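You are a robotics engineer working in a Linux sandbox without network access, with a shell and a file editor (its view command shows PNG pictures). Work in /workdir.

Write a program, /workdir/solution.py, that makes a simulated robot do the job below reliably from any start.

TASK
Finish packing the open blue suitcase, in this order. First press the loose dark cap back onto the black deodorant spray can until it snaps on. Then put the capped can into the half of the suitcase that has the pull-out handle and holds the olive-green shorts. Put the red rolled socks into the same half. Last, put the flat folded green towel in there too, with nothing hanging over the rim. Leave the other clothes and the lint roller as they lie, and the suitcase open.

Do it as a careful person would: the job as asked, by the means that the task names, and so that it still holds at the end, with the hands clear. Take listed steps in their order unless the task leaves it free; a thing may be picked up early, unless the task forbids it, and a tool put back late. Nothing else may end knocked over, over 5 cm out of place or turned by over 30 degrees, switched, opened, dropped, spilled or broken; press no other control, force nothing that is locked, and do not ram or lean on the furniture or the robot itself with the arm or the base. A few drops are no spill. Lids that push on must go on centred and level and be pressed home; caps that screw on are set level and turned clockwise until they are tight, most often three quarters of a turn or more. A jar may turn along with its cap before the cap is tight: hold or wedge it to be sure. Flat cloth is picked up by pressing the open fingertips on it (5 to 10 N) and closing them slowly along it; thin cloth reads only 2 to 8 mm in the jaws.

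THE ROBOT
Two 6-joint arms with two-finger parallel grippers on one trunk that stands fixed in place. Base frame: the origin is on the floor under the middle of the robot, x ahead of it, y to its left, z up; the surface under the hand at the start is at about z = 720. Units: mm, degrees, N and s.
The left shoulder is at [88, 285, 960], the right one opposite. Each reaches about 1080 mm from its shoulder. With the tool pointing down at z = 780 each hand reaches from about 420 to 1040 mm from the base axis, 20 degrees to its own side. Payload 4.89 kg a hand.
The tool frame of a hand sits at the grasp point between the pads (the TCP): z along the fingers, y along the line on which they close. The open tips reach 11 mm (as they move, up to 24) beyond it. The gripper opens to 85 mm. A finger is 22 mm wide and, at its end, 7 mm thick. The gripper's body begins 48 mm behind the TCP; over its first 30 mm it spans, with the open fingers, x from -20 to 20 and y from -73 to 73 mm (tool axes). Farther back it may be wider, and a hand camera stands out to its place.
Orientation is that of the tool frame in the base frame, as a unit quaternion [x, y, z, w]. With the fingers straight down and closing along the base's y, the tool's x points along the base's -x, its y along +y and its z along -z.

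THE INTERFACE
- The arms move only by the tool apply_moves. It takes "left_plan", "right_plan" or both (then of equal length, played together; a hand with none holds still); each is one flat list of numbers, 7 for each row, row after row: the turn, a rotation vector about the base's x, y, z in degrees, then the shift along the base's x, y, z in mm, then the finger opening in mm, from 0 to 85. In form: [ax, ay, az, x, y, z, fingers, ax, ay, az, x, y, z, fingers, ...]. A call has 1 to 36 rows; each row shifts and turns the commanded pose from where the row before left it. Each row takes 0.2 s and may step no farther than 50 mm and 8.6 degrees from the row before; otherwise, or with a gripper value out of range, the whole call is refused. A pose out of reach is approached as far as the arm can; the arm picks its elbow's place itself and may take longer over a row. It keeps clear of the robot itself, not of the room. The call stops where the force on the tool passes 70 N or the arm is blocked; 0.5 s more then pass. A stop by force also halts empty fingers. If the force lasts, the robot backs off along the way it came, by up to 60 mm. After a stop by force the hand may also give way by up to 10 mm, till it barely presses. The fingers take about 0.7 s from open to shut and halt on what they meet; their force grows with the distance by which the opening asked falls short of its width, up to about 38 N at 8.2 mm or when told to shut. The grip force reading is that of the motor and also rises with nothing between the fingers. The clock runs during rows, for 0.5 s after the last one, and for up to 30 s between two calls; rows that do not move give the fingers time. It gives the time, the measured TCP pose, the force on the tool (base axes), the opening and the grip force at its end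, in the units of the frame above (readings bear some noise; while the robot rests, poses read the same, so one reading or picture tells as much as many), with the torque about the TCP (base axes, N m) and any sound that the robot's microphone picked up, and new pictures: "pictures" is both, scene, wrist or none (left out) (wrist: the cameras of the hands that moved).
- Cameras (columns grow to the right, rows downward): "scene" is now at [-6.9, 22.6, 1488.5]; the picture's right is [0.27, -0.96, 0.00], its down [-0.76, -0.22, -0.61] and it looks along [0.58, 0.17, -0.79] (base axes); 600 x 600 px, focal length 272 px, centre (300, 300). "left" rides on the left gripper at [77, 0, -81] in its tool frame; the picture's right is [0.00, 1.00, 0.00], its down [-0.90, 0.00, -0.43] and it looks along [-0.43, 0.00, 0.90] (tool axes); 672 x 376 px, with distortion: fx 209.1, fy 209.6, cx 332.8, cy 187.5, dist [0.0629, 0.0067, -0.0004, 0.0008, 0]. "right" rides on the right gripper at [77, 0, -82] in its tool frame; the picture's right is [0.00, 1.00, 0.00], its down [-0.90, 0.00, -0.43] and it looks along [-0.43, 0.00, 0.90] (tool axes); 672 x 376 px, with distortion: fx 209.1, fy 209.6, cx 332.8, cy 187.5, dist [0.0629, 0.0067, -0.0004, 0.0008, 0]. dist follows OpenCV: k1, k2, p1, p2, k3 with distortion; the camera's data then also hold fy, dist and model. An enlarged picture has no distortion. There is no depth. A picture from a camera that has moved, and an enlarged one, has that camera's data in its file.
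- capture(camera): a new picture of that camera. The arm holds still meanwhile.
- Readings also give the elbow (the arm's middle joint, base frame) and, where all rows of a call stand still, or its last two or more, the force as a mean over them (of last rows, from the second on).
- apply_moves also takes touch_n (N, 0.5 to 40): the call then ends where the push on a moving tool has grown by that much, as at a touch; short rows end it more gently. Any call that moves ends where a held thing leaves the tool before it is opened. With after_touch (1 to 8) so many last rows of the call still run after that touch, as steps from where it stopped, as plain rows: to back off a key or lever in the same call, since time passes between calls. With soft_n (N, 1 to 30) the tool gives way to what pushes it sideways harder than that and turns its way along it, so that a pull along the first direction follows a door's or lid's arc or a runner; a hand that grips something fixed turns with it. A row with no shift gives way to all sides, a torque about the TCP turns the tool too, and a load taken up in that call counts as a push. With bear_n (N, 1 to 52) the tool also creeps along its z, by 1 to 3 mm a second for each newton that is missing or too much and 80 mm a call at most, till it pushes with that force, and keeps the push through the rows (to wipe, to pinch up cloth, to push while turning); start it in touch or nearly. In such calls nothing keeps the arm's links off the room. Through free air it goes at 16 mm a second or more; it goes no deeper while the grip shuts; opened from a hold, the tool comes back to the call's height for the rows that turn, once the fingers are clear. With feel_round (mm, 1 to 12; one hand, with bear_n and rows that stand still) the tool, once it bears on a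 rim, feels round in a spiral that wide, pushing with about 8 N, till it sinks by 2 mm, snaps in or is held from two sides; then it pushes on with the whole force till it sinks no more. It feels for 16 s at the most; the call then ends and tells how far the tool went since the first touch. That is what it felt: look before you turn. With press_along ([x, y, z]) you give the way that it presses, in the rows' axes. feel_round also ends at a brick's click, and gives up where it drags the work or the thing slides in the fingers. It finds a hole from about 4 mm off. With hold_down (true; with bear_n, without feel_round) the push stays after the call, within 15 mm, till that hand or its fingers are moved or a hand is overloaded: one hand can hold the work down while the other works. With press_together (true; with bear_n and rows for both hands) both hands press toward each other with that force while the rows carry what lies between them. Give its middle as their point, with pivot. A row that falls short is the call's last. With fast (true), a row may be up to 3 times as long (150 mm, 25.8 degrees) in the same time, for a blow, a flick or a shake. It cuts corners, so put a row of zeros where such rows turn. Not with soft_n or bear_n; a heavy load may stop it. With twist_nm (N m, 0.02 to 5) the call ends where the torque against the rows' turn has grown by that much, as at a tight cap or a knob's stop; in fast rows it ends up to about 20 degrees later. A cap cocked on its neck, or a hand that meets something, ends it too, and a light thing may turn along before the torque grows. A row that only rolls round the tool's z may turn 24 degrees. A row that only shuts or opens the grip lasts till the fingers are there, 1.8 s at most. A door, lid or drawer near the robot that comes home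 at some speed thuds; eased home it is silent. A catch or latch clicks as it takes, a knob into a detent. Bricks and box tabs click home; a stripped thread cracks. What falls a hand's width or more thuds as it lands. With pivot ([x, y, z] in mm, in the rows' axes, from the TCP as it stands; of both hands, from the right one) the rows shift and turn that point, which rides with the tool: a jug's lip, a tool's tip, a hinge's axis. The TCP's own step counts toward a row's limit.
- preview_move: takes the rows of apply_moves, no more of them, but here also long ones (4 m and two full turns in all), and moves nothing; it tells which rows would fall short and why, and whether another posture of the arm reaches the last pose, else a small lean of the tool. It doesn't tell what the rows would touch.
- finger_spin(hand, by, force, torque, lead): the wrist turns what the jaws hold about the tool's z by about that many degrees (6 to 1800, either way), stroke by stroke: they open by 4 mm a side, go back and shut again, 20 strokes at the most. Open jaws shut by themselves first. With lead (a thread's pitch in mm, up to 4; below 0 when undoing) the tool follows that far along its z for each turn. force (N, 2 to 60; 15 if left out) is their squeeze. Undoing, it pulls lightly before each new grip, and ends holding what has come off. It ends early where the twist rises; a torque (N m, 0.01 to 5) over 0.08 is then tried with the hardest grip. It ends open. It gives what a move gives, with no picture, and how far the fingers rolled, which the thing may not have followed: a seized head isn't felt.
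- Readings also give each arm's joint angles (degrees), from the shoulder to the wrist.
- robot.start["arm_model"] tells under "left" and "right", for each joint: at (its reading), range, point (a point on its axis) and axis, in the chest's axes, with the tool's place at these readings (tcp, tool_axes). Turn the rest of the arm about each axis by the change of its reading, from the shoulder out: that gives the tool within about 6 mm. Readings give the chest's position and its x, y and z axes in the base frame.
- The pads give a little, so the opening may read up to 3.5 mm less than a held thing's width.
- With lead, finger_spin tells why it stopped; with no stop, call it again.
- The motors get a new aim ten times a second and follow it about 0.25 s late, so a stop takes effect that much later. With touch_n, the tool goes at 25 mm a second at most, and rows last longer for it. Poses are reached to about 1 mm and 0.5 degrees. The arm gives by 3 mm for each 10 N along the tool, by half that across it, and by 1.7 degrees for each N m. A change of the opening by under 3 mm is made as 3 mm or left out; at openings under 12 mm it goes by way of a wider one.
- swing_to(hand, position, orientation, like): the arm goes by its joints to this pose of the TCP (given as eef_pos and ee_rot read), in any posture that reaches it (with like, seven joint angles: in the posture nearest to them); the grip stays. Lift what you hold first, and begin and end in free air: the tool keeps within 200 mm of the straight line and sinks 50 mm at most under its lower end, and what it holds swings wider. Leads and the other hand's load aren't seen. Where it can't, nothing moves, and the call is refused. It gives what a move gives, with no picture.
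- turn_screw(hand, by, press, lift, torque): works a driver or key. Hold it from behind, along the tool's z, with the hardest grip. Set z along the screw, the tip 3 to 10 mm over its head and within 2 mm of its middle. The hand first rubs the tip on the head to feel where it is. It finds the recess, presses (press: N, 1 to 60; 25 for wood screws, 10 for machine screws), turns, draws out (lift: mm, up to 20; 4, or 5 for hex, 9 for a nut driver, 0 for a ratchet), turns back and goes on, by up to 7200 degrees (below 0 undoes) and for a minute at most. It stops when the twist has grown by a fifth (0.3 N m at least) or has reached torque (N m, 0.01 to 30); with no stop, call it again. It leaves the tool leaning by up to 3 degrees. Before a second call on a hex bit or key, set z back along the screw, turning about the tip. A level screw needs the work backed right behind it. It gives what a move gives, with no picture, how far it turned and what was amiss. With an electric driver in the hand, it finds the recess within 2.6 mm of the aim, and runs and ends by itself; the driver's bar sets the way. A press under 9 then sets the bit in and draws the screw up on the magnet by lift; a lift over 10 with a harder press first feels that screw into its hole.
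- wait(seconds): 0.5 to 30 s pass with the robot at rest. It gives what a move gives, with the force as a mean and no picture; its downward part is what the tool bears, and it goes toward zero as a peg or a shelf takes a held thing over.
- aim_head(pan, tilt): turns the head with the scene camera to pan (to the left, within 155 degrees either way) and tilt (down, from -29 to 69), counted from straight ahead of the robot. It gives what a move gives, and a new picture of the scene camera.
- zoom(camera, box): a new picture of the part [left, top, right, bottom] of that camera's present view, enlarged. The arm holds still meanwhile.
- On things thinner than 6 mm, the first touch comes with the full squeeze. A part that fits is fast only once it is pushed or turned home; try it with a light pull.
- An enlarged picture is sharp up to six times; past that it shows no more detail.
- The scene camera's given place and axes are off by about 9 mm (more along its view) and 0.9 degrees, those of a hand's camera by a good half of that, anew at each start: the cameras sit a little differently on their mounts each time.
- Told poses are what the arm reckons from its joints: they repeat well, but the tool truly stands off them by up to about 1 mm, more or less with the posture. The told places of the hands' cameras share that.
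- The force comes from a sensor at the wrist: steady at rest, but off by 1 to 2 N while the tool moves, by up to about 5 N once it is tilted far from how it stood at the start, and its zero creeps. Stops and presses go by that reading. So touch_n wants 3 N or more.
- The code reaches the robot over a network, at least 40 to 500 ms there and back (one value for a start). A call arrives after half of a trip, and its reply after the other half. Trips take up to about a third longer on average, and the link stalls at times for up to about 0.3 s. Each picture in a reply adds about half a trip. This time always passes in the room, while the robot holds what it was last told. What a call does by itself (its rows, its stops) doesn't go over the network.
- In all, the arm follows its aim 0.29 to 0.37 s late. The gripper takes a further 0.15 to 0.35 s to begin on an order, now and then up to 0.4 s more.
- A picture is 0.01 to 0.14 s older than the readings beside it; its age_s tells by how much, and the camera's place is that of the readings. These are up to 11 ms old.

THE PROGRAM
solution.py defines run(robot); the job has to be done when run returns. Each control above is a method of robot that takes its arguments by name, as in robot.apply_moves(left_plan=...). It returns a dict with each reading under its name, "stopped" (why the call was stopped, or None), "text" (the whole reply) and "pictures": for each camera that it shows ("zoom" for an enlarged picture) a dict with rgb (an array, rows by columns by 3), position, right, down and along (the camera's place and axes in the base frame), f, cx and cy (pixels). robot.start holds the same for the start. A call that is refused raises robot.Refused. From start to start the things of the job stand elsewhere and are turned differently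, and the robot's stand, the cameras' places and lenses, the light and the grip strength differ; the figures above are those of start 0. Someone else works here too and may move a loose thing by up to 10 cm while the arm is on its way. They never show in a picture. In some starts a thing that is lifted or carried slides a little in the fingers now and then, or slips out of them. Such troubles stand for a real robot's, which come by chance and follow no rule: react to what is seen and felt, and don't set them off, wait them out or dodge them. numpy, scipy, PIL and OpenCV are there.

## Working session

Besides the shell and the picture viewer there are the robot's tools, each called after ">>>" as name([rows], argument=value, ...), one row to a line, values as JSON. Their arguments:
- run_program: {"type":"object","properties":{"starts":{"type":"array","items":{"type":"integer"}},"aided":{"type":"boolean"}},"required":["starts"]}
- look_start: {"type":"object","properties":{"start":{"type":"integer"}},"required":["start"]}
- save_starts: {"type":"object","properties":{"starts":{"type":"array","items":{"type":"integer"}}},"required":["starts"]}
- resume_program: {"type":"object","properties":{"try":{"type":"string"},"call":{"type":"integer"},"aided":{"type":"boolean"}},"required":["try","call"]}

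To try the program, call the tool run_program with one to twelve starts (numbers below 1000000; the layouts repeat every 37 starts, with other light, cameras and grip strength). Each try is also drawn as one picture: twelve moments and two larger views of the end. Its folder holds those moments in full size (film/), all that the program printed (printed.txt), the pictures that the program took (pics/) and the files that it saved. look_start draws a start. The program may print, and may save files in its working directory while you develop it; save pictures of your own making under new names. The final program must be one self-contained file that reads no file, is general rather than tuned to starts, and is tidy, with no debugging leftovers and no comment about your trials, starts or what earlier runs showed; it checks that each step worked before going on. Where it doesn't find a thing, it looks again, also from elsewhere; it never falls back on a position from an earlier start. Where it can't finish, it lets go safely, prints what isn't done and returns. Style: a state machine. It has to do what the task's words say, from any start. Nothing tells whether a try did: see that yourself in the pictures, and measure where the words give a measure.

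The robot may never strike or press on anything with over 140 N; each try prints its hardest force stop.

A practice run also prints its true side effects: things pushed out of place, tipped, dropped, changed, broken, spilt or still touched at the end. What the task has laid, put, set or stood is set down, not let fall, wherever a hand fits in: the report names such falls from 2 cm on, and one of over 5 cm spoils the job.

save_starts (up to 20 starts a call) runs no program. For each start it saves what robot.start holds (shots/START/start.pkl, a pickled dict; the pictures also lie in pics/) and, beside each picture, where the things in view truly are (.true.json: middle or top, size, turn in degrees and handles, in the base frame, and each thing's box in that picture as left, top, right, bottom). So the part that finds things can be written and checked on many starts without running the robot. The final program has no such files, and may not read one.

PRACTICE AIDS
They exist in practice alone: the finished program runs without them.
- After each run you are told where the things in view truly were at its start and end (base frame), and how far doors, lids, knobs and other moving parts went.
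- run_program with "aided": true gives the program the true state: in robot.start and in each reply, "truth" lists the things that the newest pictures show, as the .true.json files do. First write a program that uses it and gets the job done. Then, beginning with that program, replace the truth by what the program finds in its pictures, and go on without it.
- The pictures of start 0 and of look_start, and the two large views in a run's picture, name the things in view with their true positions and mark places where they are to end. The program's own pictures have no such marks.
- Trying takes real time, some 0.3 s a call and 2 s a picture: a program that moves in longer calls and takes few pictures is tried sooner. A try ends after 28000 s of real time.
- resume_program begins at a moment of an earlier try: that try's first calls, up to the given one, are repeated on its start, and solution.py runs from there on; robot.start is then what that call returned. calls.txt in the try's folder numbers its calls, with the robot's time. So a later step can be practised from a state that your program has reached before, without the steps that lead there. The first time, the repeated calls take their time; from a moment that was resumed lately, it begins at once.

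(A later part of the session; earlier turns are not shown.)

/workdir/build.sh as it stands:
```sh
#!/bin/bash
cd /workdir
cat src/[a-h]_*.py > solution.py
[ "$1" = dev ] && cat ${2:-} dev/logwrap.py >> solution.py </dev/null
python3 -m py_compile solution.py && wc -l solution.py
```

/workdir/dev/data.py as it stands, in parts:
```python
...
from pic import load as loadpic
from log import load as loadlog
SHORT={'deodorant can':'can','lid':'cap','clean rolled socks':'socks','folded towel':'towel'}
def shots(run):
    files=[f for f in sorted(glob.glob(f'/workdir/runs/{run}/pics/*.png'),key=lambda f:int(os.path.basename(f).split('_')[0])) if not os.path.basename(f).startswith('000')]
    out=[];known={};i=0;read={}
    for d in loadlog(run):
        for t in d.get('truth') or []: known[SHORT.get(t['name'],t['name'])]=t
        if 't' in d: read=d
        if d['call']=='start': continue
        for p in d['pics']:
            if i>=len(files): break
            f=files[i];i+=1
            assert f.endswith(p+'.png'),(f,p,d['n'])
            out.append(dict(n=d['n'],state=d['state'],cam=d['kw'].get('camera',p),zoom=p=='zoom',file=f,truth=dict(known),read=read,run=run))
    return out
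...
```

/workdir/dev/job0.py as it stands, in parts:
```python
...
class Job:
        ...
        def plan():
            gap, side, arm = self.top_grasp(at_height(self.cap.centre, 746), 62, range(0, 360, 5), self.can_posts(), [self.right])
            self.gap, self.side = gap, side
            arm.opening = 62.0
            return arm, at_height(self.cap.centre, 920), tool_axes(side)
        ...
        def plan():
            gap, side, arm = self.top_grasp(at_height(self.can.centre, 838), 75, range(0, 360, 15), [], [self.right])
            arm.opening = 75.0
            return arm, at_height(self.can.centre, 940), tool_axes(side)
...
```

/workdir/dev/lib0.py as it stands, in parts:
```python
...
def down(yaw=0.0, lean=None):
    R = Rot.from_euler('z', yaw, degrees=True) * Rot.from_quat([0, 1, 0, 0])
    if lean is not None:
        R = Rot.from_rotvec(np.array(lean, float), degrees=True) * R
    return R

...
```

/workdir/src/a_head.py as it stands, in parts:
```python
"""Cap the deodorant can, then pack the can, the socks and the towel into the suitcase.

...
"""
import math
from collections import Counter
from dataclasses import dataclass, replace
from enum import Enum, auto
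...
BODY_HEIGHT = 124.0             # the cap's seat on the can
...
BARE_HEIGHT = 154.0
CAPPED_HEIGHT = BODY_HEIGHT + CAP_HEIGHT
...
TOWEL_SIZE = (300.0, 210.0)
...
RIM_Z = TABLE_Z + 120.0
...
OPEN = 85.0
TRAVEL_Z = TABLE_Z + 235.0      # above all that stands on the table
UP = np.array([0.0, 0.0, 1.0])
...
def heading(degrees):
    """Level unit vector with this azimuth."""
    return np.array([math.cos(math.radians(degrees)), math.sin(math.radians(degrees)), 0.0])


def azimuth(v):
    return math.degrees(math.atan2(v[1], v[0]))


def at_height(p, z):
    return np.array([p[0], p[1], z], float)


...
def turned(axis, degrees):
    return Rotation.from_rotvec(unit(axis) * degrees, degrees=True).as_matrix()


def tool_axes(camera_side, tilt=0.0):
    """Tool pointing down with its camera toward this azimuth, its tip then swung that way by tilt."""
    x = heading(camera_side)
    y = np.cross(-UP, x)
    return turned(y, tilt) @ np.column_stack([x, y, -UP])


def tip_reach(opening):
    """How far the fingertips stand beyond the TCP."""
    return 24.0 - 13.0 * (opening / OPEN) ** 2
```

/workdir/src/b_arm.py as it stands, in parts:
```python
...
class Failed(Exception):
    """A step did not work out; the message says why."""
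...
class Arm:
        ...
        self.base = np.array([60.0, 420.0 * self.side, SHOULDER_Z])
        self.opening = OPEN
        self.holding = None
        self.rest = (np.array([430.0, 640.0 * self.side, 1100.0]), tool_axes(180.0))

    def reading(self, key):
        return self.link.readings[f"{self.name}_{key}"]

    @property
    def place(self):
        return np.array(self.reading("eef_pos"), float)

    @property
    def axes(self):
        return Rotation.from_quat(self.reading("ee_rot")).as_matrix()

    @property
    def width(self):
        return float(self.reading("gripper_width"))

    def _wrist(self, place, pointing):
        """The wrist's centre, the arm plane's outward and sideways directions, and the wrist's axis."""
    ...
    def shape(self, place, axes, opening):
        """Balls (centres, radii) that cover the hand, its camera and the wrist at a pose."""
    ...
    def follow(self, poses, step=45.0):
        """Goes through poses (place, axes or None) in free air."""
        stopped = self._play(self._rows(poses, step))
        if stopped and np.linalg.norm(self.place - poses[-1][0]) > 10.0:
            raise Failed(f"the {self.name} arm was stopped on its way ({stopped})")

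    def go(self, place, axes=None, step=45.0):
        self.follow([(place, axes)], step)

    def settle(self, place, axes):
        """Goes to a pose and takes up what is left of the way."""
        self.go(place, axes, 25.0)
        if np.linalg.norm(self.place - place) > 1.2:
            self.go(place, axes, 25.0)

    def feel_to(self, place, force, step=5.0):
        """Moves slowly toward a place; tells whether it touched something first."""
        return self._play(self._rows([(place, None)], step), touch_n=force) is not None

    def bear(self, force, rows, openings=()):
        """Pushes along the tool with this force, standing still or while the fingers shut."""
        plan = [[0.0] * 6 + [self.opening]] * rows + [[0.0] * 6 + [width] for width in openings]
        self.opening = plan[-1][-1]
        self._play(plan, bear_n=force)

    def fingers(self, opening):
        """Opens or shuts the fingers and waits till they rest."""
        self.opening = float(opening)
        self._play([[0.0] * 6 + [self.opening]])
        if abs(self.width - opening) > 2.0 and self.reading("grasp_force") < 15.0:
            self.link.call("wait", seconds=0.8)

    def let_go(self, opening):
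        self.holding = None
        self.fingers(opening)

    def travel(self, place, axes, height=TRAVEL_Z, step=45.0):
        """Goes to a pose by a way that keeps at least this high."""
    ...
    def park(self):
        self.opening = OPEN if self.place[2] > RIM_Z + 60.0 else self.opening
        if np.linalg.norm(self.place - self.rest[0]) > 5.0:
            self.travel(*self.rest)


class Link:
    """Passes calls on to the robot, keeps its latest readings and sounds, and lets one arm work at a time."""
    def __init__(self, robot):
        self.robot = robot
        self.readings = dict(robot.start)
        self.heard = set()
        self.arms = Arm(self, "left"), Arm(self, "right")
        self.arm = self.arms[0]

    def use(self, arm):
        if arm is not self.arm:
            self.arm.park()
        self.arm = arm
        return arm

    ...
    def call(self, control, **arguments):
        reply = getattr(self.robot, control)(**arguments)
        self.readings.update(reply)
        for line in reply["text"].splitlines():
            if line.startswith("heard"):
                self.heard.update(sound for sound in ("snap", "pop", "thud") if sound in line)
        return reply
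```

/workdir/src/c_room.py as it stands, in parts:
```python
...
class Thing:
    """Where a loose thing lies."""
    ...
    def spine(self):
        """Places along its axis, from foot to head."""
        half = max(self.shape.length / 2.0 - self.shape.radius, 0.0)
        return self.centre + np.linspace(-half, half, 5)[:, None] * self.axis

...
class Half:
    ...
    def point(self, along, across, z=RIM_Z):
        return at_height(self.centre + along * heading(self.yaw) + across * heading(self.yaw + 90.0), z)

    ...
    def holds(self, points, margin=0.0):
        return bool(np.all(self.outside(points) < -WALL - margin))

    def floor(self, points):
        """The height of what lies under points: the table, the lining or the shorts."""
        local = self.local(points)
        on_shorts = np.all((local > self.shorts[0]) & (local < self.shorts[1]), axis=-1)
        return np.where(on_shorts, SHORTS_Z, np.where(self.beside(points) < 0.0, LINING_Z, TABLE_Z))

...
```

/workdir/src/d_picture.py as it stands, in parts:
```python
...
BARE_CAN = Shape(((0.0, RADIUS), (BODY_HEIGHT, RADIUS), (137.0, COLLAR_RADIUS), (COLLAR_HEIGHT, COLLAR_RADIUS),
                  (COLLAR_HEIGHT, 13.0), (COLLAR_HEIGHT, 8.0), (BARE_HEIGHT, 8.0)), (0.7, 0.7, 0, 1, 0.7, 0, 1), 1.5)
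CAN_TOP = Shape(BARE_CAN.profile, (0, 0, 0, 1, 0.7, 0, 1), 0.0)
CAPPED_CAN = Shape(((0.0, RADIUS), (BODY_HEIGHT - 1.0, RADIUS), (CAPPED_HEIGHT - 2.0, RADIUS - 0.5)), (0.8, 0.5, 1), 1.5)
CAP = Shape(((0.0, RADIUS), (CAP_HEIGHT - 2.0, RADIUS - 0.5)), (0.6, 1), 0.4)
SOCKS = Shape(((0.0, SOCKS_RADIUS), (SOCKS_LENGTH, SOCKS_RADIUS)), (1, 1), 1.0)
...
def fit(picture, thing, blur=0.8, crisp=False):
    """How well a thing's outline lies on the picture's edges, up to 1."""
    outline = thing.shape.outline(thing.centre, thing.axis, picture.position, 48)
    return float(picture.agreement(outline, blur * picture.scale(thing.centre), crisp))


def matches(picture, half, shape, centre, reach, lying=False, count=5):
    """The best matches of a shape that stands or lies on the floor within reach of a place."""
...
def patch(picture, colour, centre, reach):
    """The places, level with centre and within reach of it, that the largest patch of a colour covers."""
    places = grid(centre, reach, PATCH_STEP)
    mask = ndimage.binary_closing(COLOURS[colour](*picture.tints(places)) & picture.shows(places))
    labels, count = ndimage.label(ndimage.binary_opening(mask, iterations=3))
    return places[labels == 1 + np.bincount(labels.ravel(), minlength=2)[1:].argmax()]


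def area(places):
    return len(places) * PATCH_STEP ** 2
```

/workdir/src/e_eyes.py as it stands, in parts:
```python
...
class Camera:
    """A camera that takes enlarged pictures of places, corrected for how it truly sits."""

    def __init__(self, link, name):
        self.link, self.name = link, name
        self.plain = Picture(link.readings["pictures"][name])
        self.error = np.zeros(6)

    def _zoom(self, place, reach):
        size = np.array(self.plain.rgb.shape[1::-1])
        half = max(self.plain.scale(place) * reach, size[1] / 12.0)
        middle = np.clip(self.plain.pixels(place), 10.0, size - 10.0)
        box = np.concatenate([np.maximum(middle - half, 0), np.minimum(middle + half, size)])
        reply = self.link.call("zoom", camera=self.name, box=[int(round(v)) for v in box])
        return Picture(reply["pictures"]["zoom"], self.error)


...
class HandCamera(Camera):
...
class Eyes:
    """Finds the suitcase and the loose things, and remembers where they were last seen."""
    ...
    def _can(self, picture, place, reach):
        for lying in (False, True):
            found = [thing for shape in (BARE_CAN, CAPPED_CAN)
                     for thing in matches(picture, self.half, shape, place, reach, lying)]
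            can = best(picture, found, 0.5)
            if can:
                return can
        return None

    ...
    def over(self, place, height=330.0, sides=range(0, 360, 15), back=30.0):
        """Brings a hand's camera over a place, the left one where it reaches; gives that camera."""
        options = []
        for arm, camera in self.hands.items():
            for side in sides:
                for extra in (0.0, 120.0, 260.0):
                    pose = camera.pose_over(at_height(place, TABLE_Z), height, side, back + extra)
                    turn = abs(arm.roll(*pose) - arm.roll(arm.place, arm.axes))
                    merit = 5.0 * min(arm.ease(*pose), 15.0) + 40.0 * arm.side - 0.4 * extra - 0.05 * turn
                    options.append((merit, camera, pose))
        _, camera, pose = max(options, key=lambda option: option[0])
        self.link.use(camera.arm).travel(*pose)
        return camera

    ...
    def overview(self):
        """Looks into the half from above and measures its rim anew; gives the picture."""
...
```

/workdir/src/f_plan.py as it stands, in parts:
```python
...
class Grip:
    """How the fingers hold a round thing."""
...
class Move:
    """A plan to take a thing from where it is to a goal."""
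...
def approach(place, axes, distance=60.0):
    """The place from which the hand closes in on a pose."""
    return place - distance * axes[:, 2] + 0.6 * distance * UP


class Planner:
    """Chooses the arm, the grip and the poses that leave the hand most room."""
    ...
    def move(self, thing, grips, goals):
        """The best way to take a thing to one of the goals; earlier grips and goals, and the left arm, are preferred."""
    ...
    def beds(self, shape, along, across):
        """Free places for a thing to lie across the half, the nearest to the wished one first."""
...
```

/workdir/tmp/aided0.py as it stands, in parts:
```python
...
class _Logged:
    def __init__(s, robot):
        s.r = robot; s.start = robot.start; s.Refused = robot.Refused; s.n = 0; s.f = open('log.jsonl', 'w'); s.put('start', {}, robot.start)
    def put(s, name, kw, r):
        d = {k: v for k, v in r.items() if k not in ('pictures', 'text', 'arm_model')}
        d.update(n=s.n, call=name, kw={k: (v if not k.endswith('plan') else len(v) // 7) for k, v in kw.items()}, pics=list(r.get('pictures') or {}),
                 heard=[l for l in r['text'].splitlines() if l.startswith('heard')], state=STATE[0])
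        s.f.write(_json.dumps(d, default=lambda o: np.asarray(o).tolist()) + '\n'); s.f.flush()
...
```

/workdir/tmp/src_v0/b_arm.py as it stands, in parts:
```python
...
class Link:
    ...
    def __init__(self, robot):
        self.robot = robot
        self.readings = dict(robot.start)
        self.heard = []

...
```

```bash
cd /workdir; python3 - <<'E'
s=open('src/b_arm.py').read()
s=s.replace("self.heard = set()","self.heard = []")
s=s.replace('''self.heard.update(sound for sound in ("snap", "pop", "thud") if sound in line)''','''self.heard += re.findall("snap|pop", line)''')
s=s.replace('''    def use(self, arm):''','''    @property
    def snapped(self):
        """Whether the cap was heard to snap on, and not to pop off since."""
        return self.heard[-1:] == ["snap"]

    def use(self, arm):''')
s=s.replace('''        self.opening = OPEN if self.place[2] > RIM_Z + 60.0 else self.opening
        if np.linalg.norm(self.place - self.rest[0]) > 5.0:
            self.travel(*self.rest)''','''        if np.linalg.norm(self.place - self.rest[0]) > 5.0:
            self.travel(*self.rest)''')
open('src/b_arm.py','w').write(s)
s=open('src/a_head.py').read()
s=s.replace("import math\n","import math\nimport re\n")
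open('src/a_head.py','w').write(s)
s=open('src/e_eyes.py').read()
s=s.replace('''            found = [thing for shape in (BARE_CAN, CAPPED_CAN)
                     for thing in matches(picture, self.half, shape, place, reach, lying)]
''','''            shapes = (CAPPED_CAN,) if lying and self.link.snapped else (BARE_CAN, CAPPED_CAN)
            found = [thing for shape in shapes for thing in matches(picture, self.half, shape, place, reach, lying)]
''')
s=s.replace('''        self.link.use(camera.arm).travel(*pose)
''','''        arm = self.link.use(camera.arm)
        arm.opening = arm.opening if arm.holding else OPEN
        arm.travel(*pose)
''')
open('src/e_eyes.py','w').write(s)
E
cat > src/g_job.py <<'E'


# ---------------------------------------------------------------- the job

class State(Enum):
    SURVEY = auto()
    SIZE_UP = auto()
    STAND_CAN = auto()
    TURN_CAP = auto()
    TAKE_CAP = auto()
    SEAT_CAP = auto()
    PRESS_CAP = auto()
    PACK_CAN = auto()
    PACK_SOCKS = auto()
    TAKE_TOWEL = auto()
    LAY_TOWEL = auto()
    INSPECT = auto()
    DONE = auto()


# The steps of the job: what each is to do, the state from which it starts over, and the states that belong to it.
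STEPS = (
    ("look over the table", State.SURVEY, ()),
    ("cap the can and pack it", State.SIZE_UP,
     (State.STAND_CAN, State.TURN_CAP, State.TAKE_CAP, State.SEAT_CAP, State.PRESS_CAP, State.PACK_CAN)),
    ("pack the socks", State.PACK_SOCKS, ()),
    ("pack the towel", State.TAKE_TOWEL, (State.LAY_TOWEL, State.INSPECT)),
)
MOST_VISITS = 8

CAN_BED, SOCKS_BED, TOWEL_BED = (175.0, -15.0), (180.0, 125.0), 30.0    # along and across the half
CAP_GRIP = Grip(62.0, rise=8.5)


class Job:
    def __init__(self, robot):
        self.link = Link(robot)
        self.eyes = Eyes(self.link)
        self.refused = robot.Refused
        self.move = None

    def run(self):
        state, visits = State.SURVEY, Counter()
        while state is not State.DONE:
            step = next(index for index, (_, first, rest) in enumerate(STEPS) if state in (first, *rest))
            visits[state] += 1
            if visits[state] > MOST_VISITS:
                print("Not done:", "; ".join(name for name, _, _ in STEPS[step:]))
                break
            try:
                state = getattr(self, state.name.lower())()
            except (Failed, self.refused) as trouble:
                print(f"{state.name}: {trouble}")
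                self.safely(self.free_hand)
                state = STEPS[step][1]
        self.safely(self.link.park)

    def safely(self, action):
        try:
            action()
        except (Failed, self.refused) as trouble:
            print(trouble)

    def free_hand(self):
        """Sets down what the working hand still holds, opens it and lifts it clear."""
        arm = self.link.arm
        if arm.holding:
            self.safely(lambda: self.put(*self.move.grasp))
        if arm.width < OPEN - 20.0:
            arm.let_go(min(arm.width + 15.0, OPEN))
        arm.go(at_height(arm.place, max(arm.place[2], TRAVEL_Z)), step=25.0)

    # Taking things and putting them down.

    def planner(self, *obstacles):
        posts = [post for name in obstacles if name in self.eyes.seen for post in self.eyes.seen[name].posts()]
        return Planner(self.link.arms, self.eyes.half, posts)

    def pick(self, name, plan):
        """Closes in on a thing, looking again on the way, grips it and lifts it."""
        for _ in range(4):
            thing = self.eyes.seen[name]
            self.move = plan(thing)
            place, axes = self.move.grasp
            arm, near = self.link.use(self.move.arm), approach(place, axes)
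            arm.opening = self.move.grip.opening
            arm.travel(at_height(near, max(near[2] + 80.0, TRAVEL_Z - 25.0)), axes)
            if self.eyes.check(name, 110.0) > 6.0:
                continue
            if arm.feel_to(near, 4.0):
                raise Failed(f"the hand met something on its way to the {name}")
            if self.eyes.check(name) < 6.0:
                break
        else:
            raise Failed(f"the {name} does not stay in one place")
        place = place + at_height(self.eyes.seen[name].centre - thing.centre, 0.0)
        if arm.feel_to(place, 4.0) and np.linalg.norm(arm.place - place) > 10.0:
            raise Failed(f"the hand met something beside the {name}")
        width = 2.0 * thing.shape.radius
        arm.fingers(width - (6.0 if thing.shape is CAP else 15.0))
        if not width - 5.0 < arm.width < width + 6.0:
            raise Failed(f"the fingers did not close round the {name}")
        arm.holding = (name, width - (4.5 if thing.shape is CAP else 12.0))
        self.move.grasp = (arm.place, axes)
        arm.go(at_height(arm.place, max(TRAVEL_Z, RIM_Z + 62.0 + thing.shape.length / 2.0)), step=25.0)

    def put(self, place, axes):
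        """Carries the held thing to a pose, lowers it till it rests, lets go and backs off."""
        arm = self.link.arm
        arm.go(arm.place, axes)
        arm.travel(place + 70.0 * UP, axes, step=30.0)
        if not arm.feel_to(place - 30.0 * UP, 4.5):
            raise Failed("nothing was felt to set it down on")
        arm.let_go(min(self.move.grip.opening, arm.width + 20.0))
        near = approach(arm.place, axes)
        arm.follow([(near, None), (at_height(near, max(near[2], TRAVEL_Z)), None)], 25.0)

    def transfer(self, name, grips, goals, obstacles):
        """Takes a thing to one of the goals and gives it as it is seen there."""
        self.pick(name, lambda thing: self.planner(*obstacles).move(thing, grips, goals))
        self.eyes.seen[name] = replace(self.move.goal, centre=self.link.arm.place)
        self.put(*self.move.release)
        self.eyes.seen[name] = self.move.goal
        return self.eyes.find(name)

    # The states; each gives the next one.

    def survey(self):
        self.eyes.survey()
        return State.SIZE_UP

    def size_up(self):
        can = self.eyes.find("can")
        if can.shape is CAPPED_CAN and self.link.snapped:
            return State.PACK_CAN
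        if not can.upright:
            return State.STAND_CAN
        if can.shape is CAPPED_CAN:
            return State.PRESS_CAP
        self.link.heard.clear()
        return State.TAKE_CAP if self.eyes.find("cap").upright else State.TURN_CAP

    def stand_can(self):
        raise Failed("todo")

    def turn_cap(self):
        raise Failed("todo")

    def take_cap(self):
        self.pick("cap", lambda cap: self.planner("can").move(cap, [CAP_GRIP], [cap]))
        return State.SEAT_CAP

    def seat_cap(self):
        arm, axes = self.move.arm, self.move.grasp[1]
        can = self.eyes.find("can")
        if not (can.upright and can.shape is BARE_CAN):
            raise Failed("the can no longer stands ready")
        seat = at_height(can.centre, self.move.grasp[0][2] - self.eyes.half.floor(self.eyes.seen["cap"].centre)
                         + can.centre[2] - BARE_HEIGHT / 2.0 + BODY_HEIGHT)
        self.link.use(arm).travel(seat + 70.0 * UP, axes)
        arm.settle(seat + 65.0 * UP, axes)
        touched = arm.feel_to(seat - 10.0 * UP, 3.5, 4.0)
        if not self.link.snapped and not (touched and arm.place[2] - seat[2] < 11.0):
            arm.go(seat + 80.0 * UP, step=15.0)
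            raise Failed("the cap did not come down on its seat")
        arm.let_go(CAP_GRIP.opening + 8.0)
        arm.go(seat + 75.0 * UP, step=25.0)
        self.eyes.seen["can"] = Thing(can.centre + (CAPPED_HEIGHT - BARE_HEIGHT) / 2.0 * UP, UP, CAPPED_CAN)
        self.eyes.seen["cap"] = Thing(seat, UP, CAP)
        return State.PRESS_CAP

    def press_cap(self):
        can = self.eyes.find("can")
        if not (can.upright and can.shape is CAPPED_CAN):
            raise Failed("the cap does not sit on the can")
        arm = self.link.arm
        top = can.centre + (CAPPED_HEIGHT / 2.0 + tip_reach(0.0)) * UP
        arm.opening = 0.0
        arm.travel(top + 30.0 * UP, arm.axes)
        arm.fingers(0.0)
        if not arm.feel_to(top - 8.0 * UP, 3.5, 4.0):
            raise Failed("the cap's top was not felt")
        for force in (10.0, 20.0, 30.0, 41.0, 52.0):
            if not self.link.snapped:
                arm.bear(force, 7)
        arm.go(top + 45.0 * UP, step=15.0)
        if not self.link.snapped:
            raise Failed("the cap did not snap on")
        return State.SIZE_UP

    def pack_can(self):
        can = self.eyes.seen["can"]
        if can.upright:
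            grips = [Grip(OPEN, 65.0), Grip(OPEN, 55.0), Grip(OPEN, 45.0)]
        else:
            grips = [Grip(opening, 90.0 * way, 0.0, short) for opening, short in ((75.0, 2.0), (62.0, 10.0))
                     for way in (1.0, -1.0)]
        can = self.transfer("can", grips, self.planner().beds(CAPPED_CAN, *CAN_BED), ())
        if not (self.link.snapped and can.shape is CAPPED_CAN and self.eyes.half.holds(can.spine())):
            raise Failed("the can does not lie capped in the suitcase")
        return State.PACK_SOCKS

    def pack_socks(self):
        self.eyes.find("socks")
        grips = [Grip(80.0, slant) for slant in (90.0, 75.0, 105.0)]
        socks = self.transfer("socks", grips, self.planner("can").beds(SOCKS, *SOCKS_BED), ("can",))
        if not self.eyes.half.holds(socks.spine()):
            raise Failed("the socks do not lie in the suitcase")
        return State.TAKE_TOWEL

    def take_towel(self):
        self.eyes.find("towel")
        arm = self.link.arm
        for _ in range(4):
            towel = self.eyes.seen["towel"]
            outward = towel.axis * np.sign(towel.axis[1]) * arm.side
            place = towel.centre + (TOWEL_SIZE[0] / 2.0 - 18.0) * outward
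            axes = turned(np.cross(outward, UP), -9.0) @ tool_axes(azimuth(outward) + 90.0 * arm.side)
            arm.opening = 56.0
            arm.travel(place + 110.0 * UP, axes)
            if self.eyes.check("towel") < 8.0:
                break
        else:
            raise Failed("the towel does not stay in one place")
        arm.go(place + 45.0 * UP, axes)
        arm.feel_to(place, 4.0, 3.0)
        arm.bear(9.0, 4, list(range(52, -1, -4)) + [0] * 4)
        self.link.call("wait", seconds=0.8)
        if arm.width < 6.3:
            raise Failed("the fingers did not pinch both of the towel's layers")
        arm.holding = ("towel", 1.5)
        self.move = Move(arm, Grip(45.0), (arm.place, axes), None, towel, 0.0)
        arm.follow([(at_height(place - 25.0 * outward, 850.0), None), (at_height(towel.centre, 1150.0), tool_axes(180.0))], 25.0)
        return State.LAY_TOWEL

    def lay_towel(self):
        arm, half, x = self.link.arm, self.eyes.half, TOWEL_BED
        far = turned(heading(200.0), 25.0) @ tool_axes(180.0)
        arm.follow([(half.point(x, 400.0, 1180.0), None), (half.point(x, -115.0, 1160.0), far)], 35.0)
        arm.follow([(half.point(x, -125.0, 1062.0), None), (half.point(x, -80.0, 1000.0), None),
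                    (half.point(x, 20.0, 888.0), tool_axes(180.0)), (half.point(x, 122.0, 785.0), None)], 15.0)
        arm.let_go(45.0)
        arm.go(at_height(arm.place, TRAVEL_Z))
        return State.INSPECT

    def inspect(self):
        picture = self.eyes.overview()
        half = self.eyes.half
        towel = patch(picture, "green", half.point(0.0, 0.0), 400.0)
        if area(towel) < 10000.0 or not half.holds(towel, -3.0):
            raise Failed("the towel does not lie wholly within the rim")
        return State.DONE


def run(robot):
    Job(robot).run()
E
cat > dev/logwrap.py <<'E'


import json as _json, traceback as _tb, time as _time
_SHORT = {'deodorant can': 'can', 'lid': 'cap', 'clean rolled socks': 'socks', 'folded towel': 'towel'}
class _Logged:
    def __init__(s, robot):
        s.r = robot; s.start = robot.start; s.Refused = robot.Refused; s.n = 0; s.f = open('log.jsonl', 'w'); s.known = {}; s.t = 0; s.put('start', {}, robot.start)
    def put(s, name, kw, r):
        d = {k: v for k, v in r.items() if k not in ('pictures', 'text', 'arm_model')}
        d.update(n=s.n, call=name, kw={k: (v if not k.endswith('plan') else len(v) // 7) for k, v in kw.items()}, pics=list(r.get('pictures') or {}),
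                 heard=[l for l in r['text'].splitlines() if l.startswith('heard')], state=STATE[0], notes=NOTES[:])
        del NOTES[:]; s.t = r.get('t', s.t)
        for t in r.get('truth') or []: s.known[_SHORT.get(t['name'], t['name'])] = t
        s.f.write(_json.dumps(d, default=lambda o: np.asarray(o).tolist()) + '\n'); s.f.flush()
    def __getattr__(s, name):
        def f(**kw):
            r = getattr(s.r, name)(**kw); s.n += 1; s.put(name, kw, r); return r
        return f
STATE = ['']; NOTES = []
_run = run
def run(robot):
    L = _Logged(robot)
    for name in dir(Job):
        fn = getattr(Job, name)
        if name.upper() in State.__members__:
            def wrap(fn=fn, name=name):
                def g(self):
                    STATE[0] = name
                    try: return fn(self)
                    except Exception as e:
                        NOTES.append(f'! {type(e).__name__} {e}'); print('call', L.n, 't', L.t, end=' '); raise
                return g
            setattr(Job, name, wrap())
    def desc(name, t):
        if t is None: return 'None'
        k = L.known.get(name); sh = {id(BARE_CAN): 'bare', id(CAPPED_CAN): 'capped', id(CAP): 'cap', id(CAN_TOP): 'top'}.get(id(t.shape), '')
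        return f"{sh} {t.centre.round(1).tolist()} {'up' if t.upright else round(azimuth(t.axis))}" + (f" err {(t.centre - k['centre']).round(1).tolist()}" if k else '')
    _best = best
    def best_(picture, things, least):
        sc = sorted((fit(picture, t) for t in things), reverse=True); NOTES.append('best ' + ' '.join(f'{v:.2f}' for v in sc[:2])); return _best(picture, things, least)
    globals()['best'] = best_
    _spot = Eyes.spot
    def spot(self, name, camera, place, reach):
        t = _spot(self, name, camera, place, reach); NOTES.append(f'spot {name} {camera.name} {desc(name, t)}'); return t
    Eyes.spot = spot
    _check = Eyes.check
    def check(self, name, *a):
        d = _check(self, name, *a); NOTES.append(f'check {name} {d:.1f} {desc(name, self.seen[name])}')
        if d > 20: print('moved', name, round(d), 'call', L.n)
        return d
    Eyes.check = check
    _cal = HandCamera.calibrate
    def cal(self, half, can):
        c = _cal(self, half, can); NOTES.append(f"calib {self.error.round(2).tolist()} {desc('can', Thing(c, UP))}"); return c
    HandCamera.calibrate = cal
    t0 = _time.process_time()
    try: _run(L)
    finally:
        L.n += 1; L.put('end', {}, {'text': ''}); print('end', STATE[0], 't', L.t, 'calls', L.n, 'cpu', round(_time.process_time() - t0))
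E
cat > dev/log.py <<'E'
import sys,json,glob
def find(run):
    return run if '_' in run else sorted(glob.glob(f'/workdir/runs/*_start{run}'))[-1].split('/')[-1]
def load(run): return [json.loads(l) for l in open(f'/workdir/runs/{find(run)}/log.jsonl')]
SHORT={'deodorant can':'can','lid':'cap','clean rolled socks':'socks','folded towel':'towel'}
def show(run,a=0,b=999,names=('can','cap'),moves=True):
    for d in load(run):
        if not a<=d['n']<=b: continue
        if d.get('notes'): print('     >',' ; '.join(d['notes']))
        if not moves or d['call']=='end': continue
        kw=d['kw']; h='right' if 'right_plan' in kw or kw.get('camera')=='right' else 'left'
        T=' '.join(f"{SHORT[t['name']]}{[int(v) for v in t['centre']]}t{t.get('tilt','')}".replace(' ','') for t in d.get('truth') or [] if SHORT.get(t['name']) in names)
        if d['call'] in('zoom','capture'): print(d['n'],d['call'],kw['camera'],*d['heard'],T); continue
        print(d['n'],d['t'],d['state'],*(['R'] if h=='right' else []),*([] if d['call']=='apply_moves' else [d['call']]),' '.join(f'{k[:5]}={v}' for k,v in kw.items() if 'plan' not in k),str(d.get(h+'_eef_pos')).replace(' ',''),'Fz',d.get(h+'_contact_force')[2],'w',d.get(h+'_gripper_width'),(d.get('stopped') or '')[:25],*d['heard'],T)
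if __name__=='__main__':
    a=sys.argv; show(a[1],int(a[2]),int(a[3]),a[4].split(',') if len(a)>4 else ('can','cap'),not(len(a)>4 and a[4]=='notes'))
E
sed -i 's/if d\[.call.\]==.start.: continue/if d["call"] in ("start","end"): continue/; s/^from log import load as loadlog/from log import load as loadlog, find/; s/^def shots(run):/def shots(run):\n    run=find(run)/' dev/data.py
./build.sh dev
```

```text
1234 solution.py
```

>>> run_program(starts=[1,2], aided=true)

```text
start 1: the program ran to its end; ended at 216 s after 100 calls; force stops 0; side effects: none; picture: runs/015_start1/film.png
truly, at the start (base frame, mm): deodorant can middle [332.0, 85.0, 797.0], turned -23.0 degrees; suitcase middle [561.0, -184.0, 780.0], turned -90.0 degrees; clean rolled socks middle [750.0, 70.0, 748.0]; folded towel middle [402.0, 600.0, 725.0], its own corners [[507.0, 751.0, 723.0], [499.0, 749.0, 729.0], [500.0, 451.0, 728.0], [503.0, 453.0, 723.0]], 53% lying open; baggage label middle [578.0, 17.0, 816.0], its own corners [[547.0, 16.0, 794.0], [618.0, 19.0, 798.0], [587.0, 17.0, 829.0], [564.0, 17.0, 835.0]], 24% lying open; lint roller middle [505.0, 158.0, 745.0], turned -86.0 degrees; grey lint roller roll middle [582.0, 163.0, 748.0], turned to -0.7 degrees (shut 0.0, open 360.0); dirt-bike t-shirt middle [589.0, 277.0, 726.0], its own corners (two of the hem, then the upper outer ends) [[279.0, 222.0, 731.0], [278.0, 219.0, 727.0], [778.0, 245.0, 725.0], [758.0, 372.0, 732.0]], the middle of its top edge [858.0, 323.0, 722.0], 51% lying open; third lock dial middle [407.0, 2.0, 782.0], turned to 252.0 degrees (shut 0.0, open 324.0); second lock dial middle [392.0, 2.0, 782.0], turned to 72.0 degrees (shut 0.0, open 324.0); lid middle [400.0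, 60.0, 741.0], turned -90.0 degrees; first lock dial middle [378.0, 2.0, 782.0], turned to 144.0 degrees (shut 0.0, open 324.0); back right wheel middle [872.0, -345.0, 754.0], turned to 0.0 degrees (shut 0.0, open 360.0); suitcase pull handle middle [457.0, -198.0, 734.0], slid to 0.0 (shut 0.0, open 400.0)
truly, at the end (base frame, mm): deodorant can middle [741.0, -216.0, 770.0], turned -180.0 degrees; suitcase middle [561.0, -184.0, 780.0], turned -90.0 degrees; clean rolled socks middle [742.0, -72.0, 774.0]; folded towel middle [611.0, -177.0, 755.0], its own corners [[678.0, -20.0, 749.0], [638.0, -41.0, 755.0], [722.0, -312.0, 754.0], [713.0, -307.0, 749.0]], 48% lying open; lock-side suitcase hook middle [405.0, -810.0, 815.0], turned to 90.0 degrees (shut 0.0, open 90.0); suitcase lid middle [562.0, -603.0, 750.0], turned to 180.0 degrees (shut 0.0, open 180.0)
truly, parts that move: grey lint roller roll turns from 0 (shut) to 360 (open) degrees: -0.7 at the start, -0.7 to -0.7 on the way, -0.7 at the end; third lock dial turns from 0 (shut) to 324 (open) degrees: 252 at the start, 252 to 252 on the way, 252 at the end; second lock dial turns from 0 (shut) to 324 (open) degrees: 72 at the start, 72 to 72 on the way, 72 at the end; first lock dial turns from 0 (shut) to 324 (open) degrees: 144 at the start, 144 to 144 on the way, 144 at the end; back right wheel turns from 0 (shut) to 360 (open) degrees: 0 at the start, 0 to 0 on the way, 0 at the end; suitcase pull handle slides from 0 (shut) to 400 (open) mm: 0 at the start, 0 to 0 on the way, 0 at the end; suitcase lid turns from 0 (shut) to 180 (open) degrees: 180 at the start, 180 to 180 on the way, 180 at the end; pull handle release button slides from 0 (shut) to 4 (open) mm: -0 at the start, -0 to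 -0 on the way, -0 at the end
end inspect t 215.6 calls 101 cpu 9

start 2: the program ran to its end; ended at 223 s after 102 calls; force stops 0; side effects: none; picture: runs/015_start2/film.png
truly, at the start (base frame, mm): deodorant can middle [329.0, 92.0, 797.0], turned 165.0 degrees; suitcase middle [611.0, -184.0, 780.0], turned -90.0 degrees; clean rolled socks middle [800.0, 70.0, 748.0]; folded towel middle [452.0, 600.0, 725.0], its own corners [[557.0, 751.0, 723.0], [549.0, 749.0, 729.0], [550.0, 451.0, 728.0], [553.0, 453.0, 723.0]], 53% lying open; baggage label middle [628.0, 17.0, 816.0], its own corners [[597.0, 16.0, 794.0], [668.0, 19.0, 798.0], [637.0, 17.0, 829.0], [614.0, 17.0, 835.0]], 24% lying open; olive shorts middle [431.0, -156.0, 770.0], its own corners (two of the hem, then the upper outer ends) [[358.0, -39.0, 792.0], [358.0, -257.0, 756.0], [516.0, -234.0, 747.0], [473.0, -24.0, 747.0]], the middle of its top edge [474.0, -155.0, 747.0], 27% lying open; lint roller middle [555.0, 158.0, 745.0], turned -86.0 degrees; grey lint roller roll middle [632.0, 163.0, 748.0], turned to -0.7 degrees (shut 0.0, open 360.0); first lock dial middle [428.0, 2.0, 782.0], turned to 144.0 degrees (shut 0.0, open 324.0); suitcase pull handle middle [507.0, -198.0, 734.0], slid to 0.0 (shut 0.0, open 400.0); lid middle [450.0, 60.0, 741.0], turned -90.0 degrees; dirt-bike t-shirt middle [639.0, 277.0, 726.0], its own corners (two of the hem, then the upper outer ends) [[329.0, 222.0, 731.0], [328.0, 219.0, 727.0], [828.0, 245.0, 725.0], [808.0, 371.0, 732.0]], the middle of its top edge [908.0, 323.0, 722.0], 51% lying open; pull handle release button middle [325.0, -198.0, 734.0], slid to -0.0 (shut 0.0, open 4.0)
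truly, at the end (base frame, mm): deodorant can middle [775.0, -216.0, 770.0], turned 0.0 degrees; suitcase middle [611.0, -184.0, 780.0], turned -90.0 degrees; clean rolled socks middle [775.0, -75.0, 774.0]; folded towel middle [624.0, -176.0, 759.0], its own corners [[727.0, -118.0, 749.0], [727.0, -35.0, 749.0], [735.0, -288.0, 749.0], [654.0, -239.0, 750.0]], 44% lying open; lock-side suitcase hook middle [455.0, -810.0, 815.0], turned to 90.0 degrees (shut 0.0, open 90.0); suitcase lid middle [612.0, -603.0, 750.0], turned to 180.0 degrees (shut 0.0, open 180.0)
truly, parts that move: grey lint roller roll turns from 0 (shut) to 360 (open) degrees: -0.7 at the start, -0.7 to -0.7 on the way, -0.7 at the end; first lock dial turns from 0 (shut) to 324 (open) degrees: 144 at the start, 144 to 144 on the way, 144 at the end; suitcase pull handle slides from 0 (shut) to 400 (open) mm: 0 at the start, 0 to 0 on the way, 0 at the end; pull handle release button slides from 0 (shut) to 4 (open) mm: -0 at the start, -0 to -0 on the way, -0 at the end; suitcase lid turns from 0 (shut) to 180 (open) degrees: 180 at the start, 180 to 180 on the way, 180 at the end; second lock dial turns from 0 (shut) to 324 (open) degrees: 72 at the start, 72 to 72 on the way, 72 at the end; third lock dial turns from 0 (shut) to 324 (open) degrees: 252 at the start, 252 to 252 on the way, 252 at the end; back left wheel turns from 0 (shut) to 360 (open) degrees: -0 at the start, -0 to -0 on the way, -0 at the end
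end inspect t 223.3 calls 103 cpu 9
```

```bash
cd /workdir; python3 dev/log.py 1 0 200 notes; python3 dev/log.py 2 0 200 notes; python3 dev/log.py 1 30 62 x | grep -v '>'
```

```text
     > best 0.72 0.48 ; spot can scene bare [339.0, 82.3, 797.0] up err [7.0, -2.7, 0.0]
     > best 0.76 0.38 ; spot can left bare [334.4, 93.4, 797.0] up err [2.4, 8.4, 0.0]
     > best 0.94 0.41
     > best 0.78 0.34
     > best 0.56 0.23
     > best 0.76 0.23
     > best 0.85 0.27 ; calib [0.57, 4.71, 4.85, -0.17, -0.19, -0.04]  [334.1, 86.6, 797.0] up err [2.1, 1.6, 0.0]
     > best 0.81 0.42 ; spot can left bare [334.1, 86.6, 797.0] up err [2.1, 1.6, 0.0]
     > best 0.73 0.29 ; spot cap left cap [401.4, 62.0, 740.5] up err [1.4, 2.0, -0.5]
     > best 0.83 0.29 ; spot cap left cap [401.8, 62.8, 740.5] up err [1.8, 2.8, -0.5]
     > best 0.68 0.48 ; check cap 0.8 cap [401.3, 63.3, 740.5] up err [1.3, 3.3, -0.5]
     > best 0.57 0.31 ; check cap 1.0 cap [400.5, 62.6, 740.5] up err [0.5, 2.6, -0.5]
     > best 0.81 0.33 ; spot can left bare [334.1, 86.9, 797.0] up err [2.1, 1.9, 0.0]
     > best 0.72 0.28 ; spot can left capped [337.3, 86.1, 802.5] up err [1.3, 2.1, 5.5]
     > best 0.61 0.29 ; spot can left capped [336.6, 86.0, 802.5] up err [0.6, 2.0, 5.5]
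     > best 0.60 0.30 ; check can 5.1 capped [334.0, 81.6, 802.5] up err [-2.0, -2.4, 5.5]
     > best 0.64 0.30 ; check can 1.6 capped [334.6, 83.0, 802.5] up err [-1.4, -1.0, 5.5]
     > best 0.32 0.29 ; best 0.62 0.58 ; spot can left capped [742.9, -208.6, 770.0] -90 err [1.9, 7.4, 0.0]
     > spot socks scene  [744.1, 84.9, 748.0] 171 err [-5.9, 14.9, 0.0]
     > spot socks left  [752.0, 70.7, 748.0] 105 err [2.0, 0.7, 0.0]
     > spot socks left  [751.5, 70.4, 748.0] 104 err [1.5, 0.4, 0.0] ; check socks 0.5  [751.5, 70.4, 748.0] 104 err [1.5, 0.4, 0.0]
     > spot socks left  [752.3, 68.3, 748.0] 105 err [2.3, -1.7, 0.0] ; check socks 2.2  [752.3, 68.3, 748.0] 105 err [2.3, -1.7, 0.0]
     > spot socks left  [743.9, -68.9, 774.0] 91 err [1.9, 3.1, 0.0]
     > spot towel scene  [404.2, 540.9, 729.0] 91 err [2.2, -59.1, 4.0]
     > spot towel left  [399.2, 602.9, 729.0] 90 err [-2.8, 2.9, 4.0]
     > spot towel left  [400.2, 601.9, 729.0] 90 err [-1.8, 1.9, 4.0]
     > spot towel left  [399.2, 599.9, 729.0] 90 err [-2.8, -0.1, 4.0] ; check towel 2.2  [399.2, 599.9, 729.0] 90 err [-2.8, -0.1, 4.0]
     > best 0.75 0.57 ; spot can scene bare [329.4, 80.0, 797.0] up err [0.4, -12.0, 0.0]
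     > best 0.74 0.34 ; spot can left bare [330.7, 90.2, 797.0] up err [1.7, -1.8, 0.0]
     > best 0.91 0.21
     > best 0.70 0.26
     > best 0.69 0.31
     > best 0.70 0.28
     > best 0.83 0.15 ; calib [-1.18, 0.78, -2.18, 0.16, 0.13, 0.44]  [330.6, 90.5, 797.0] up err [1.6, -1.5, 0.0]
     > best 0.77 0.49 ; spot can left bare [330.5, 90.7, 797.0] up err [1.5, -1.3, 0.0]
     > best 0.66 0.38 ; spot cap left cap [449.8, 59.3, 740.5] up err [-0.2, -0.7, -0.5]
     > best 0.78 0.33 ; spot cap left cap [450.9, 59.8, 740.5] up err [0.9, -0.2, -0.5]
     > best 0.67 0.29 ; check cap 0.1 cap [450.8, 59.8, 740.5] up err [0.8, -0.2, -0.5]
     > best 0.55 0.31 ; check cap 0.8 cap [450.1, 59.6, 740.5] up err [0.1, -0.4, -0.5]
     > best 0.73 0.37 ; spot can left bare [330.5, 90.5, 797.0] up err [1.5, -1.5, 0.0]
     > best 0.54 0.38 ; spot can left capped [330.2, 89.4, 802.5] up err [0.2, -2.6, 5.5]
     > best 0.50 0.42 ; spot can left capped [329.8, 88.9, 802.5] up err [-0.2, -2.1, 5.5]
     > best 0.46 0.33 ; check can 2.3 capped [330.6, 91.1, 802.5] up err [0.6, 0.1, 5.5]
     > best 0.58 0.30 ; check can 3.3 capped [328.6, 88.5, 802.5] up err [-1.4, -2.5, 5.5]
     > best 0.34 0.32 ; best 0.76 0.63 ; spot can right capped [775.5, -210.6, 770.0] 89 err [0.5, 5.4, 0.0]
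     > spot socks scene  [804.3, 72.8, 748.0] 175 err [4.3, 2.8, 0.0]
     > spot socks left  [801.1, 67.1, 748.0] 103 err [1.1, -2.9, 0.0]
     > spot socks left  [801.4, 66.3, 748.0] 103 err [1.4, -3.7, 0.0] ; check socks 0.9  [801.4, 66.3, 748.0] 103 err [1.4, -3.7, 0.0]
     > spot socks left  [802.3, 65.5, 748.0] 104 err [2.3, -4.5, 0.0] ; check socks 1.2  [802.3, 65.5, 748.0] 104 err [2.3, -4.5, 0.0]
     > spot socks left  [776.7, -75.8, 774.0] 92 err [1.7, -0.8, 0.0]
     > spot towel scene  [461.0, 540.0, 729.0] 90 err [9.0, -60.0, 4.0]
     > spot towel left  [450.0, 598.0, 729.0] 90 err [-2.0, -2.0, 4.0]
     > spot towel left  [449.0, 598.0, 729.0] 90 err [-3.0, -2.0, 4.0]
     > spot towel left  [450.0, 598.0, 729.0] 90 err [-2.0, -2.0, 4.0] ; check towel 1.0  [450.0, 598.0, 729.0] 90 err [-2.0, -2.0, 4.0]
30 49.9 take_cap  [400.1,62.2,749.4] Fz 0.3 w 47.9  
31 52.4 take_cap  [399.9,62.5,954.9] Fz -0.8 w 47.9  
32 53.6 seat_cap  [345.3,42.4,966.9] Fz -0.6 w 47.9  
33 zoom left 
34 55.4 seat_cap  [333.8,86.6,943.4] Fz 0.3 w 47.9  
35 56.4 seat_cap  [334.0,86.8,938.4] Fz 0.1 w 47.9  
36 60.8 seat_cap touch=3.5 [335.2,86.6,873.2] Fz 1.3 w 47.9 stopped in row 19 (left h 
37 62.1 seat_cap  [334.1,87.2,873.1] Fz 0.0 w 70.0  
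38 63.6 seat_cap  [334.1,87.3,948.5] Fz -0.3 w 70.0  
39 65.0 press_cap  [345.1,41.9,967.2] Fz -0.7 w 84.8  
40 zoom left 
41 67.5 press_cap  [337.2,86.8,939.4] Fz 0.2 w 0.0  
42 68.5 press_cap  [337.2,86.8,939.4] Fz 0.6 w 0.0  
43 71.2 press_cap touch=3.5 [337.9,85.7,910.2] Fz 1.1 w 0.0 stopped in row 10 (left h 
44 73.3 press_cap bear_=10.0 [338.2,85.3,909.8] Fz 10.2 w 0.0  
45 75.4 press_cap bear_=20.0 [337.7,85.4,908.4] Fz 21.3 w 0.0  heard: snap 
46 77.0 press_cap  [336.9,86.6,947.5] Fz -0.4 w 0.0  
47 78.3 size_up  [348.2,42.2,967.5] Fz -0.3 w 85.2  
48 zoom left 
49 83.9 pack_can  [371.9,128.2,943.6] Fz -0.9 w 85.2  
50 zoom left 
51 88.2 pack_can touch=4.0 [371.9,128.1,864.0] Fz -1.4 w 85.2  
52 zoom left 
53 92.7 pack_can touch=4.0 [334.6,82.1,802.7] Fz -2.0 w 85.2  
54 94.4 pack_can  [334.6,82.2,802.8] Fz -1.9 w 47.6  
55 96.7 pack_can  [334.3,82.4,984.8] Fz -3.6 w 47.6  
56 101.9 pack_can  [334.2,82.0,985.0] Fz -2.9 w 47.6  
57 106.8 pack_can  [739.3,-208.6,838.5] Fz -2.9 w 47.6  
58 110.8 pack_can touch=4.5 [738.2,-208.4,769.7] Fz -0.1 w 47.6 stopped in row 17 (left h 
59 112.1 pack_can  [738.2,-208.4,769.7] Fz -1.4 w 67.2  
60 114.4 pack_can  [737.4,-183.0,954.9] Fz -2.3 w 67.2  
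61 116.4 pack_can  [718.4,-136.0,967.4] Fz -0.4 w 85.2  
62 zoom left 
```

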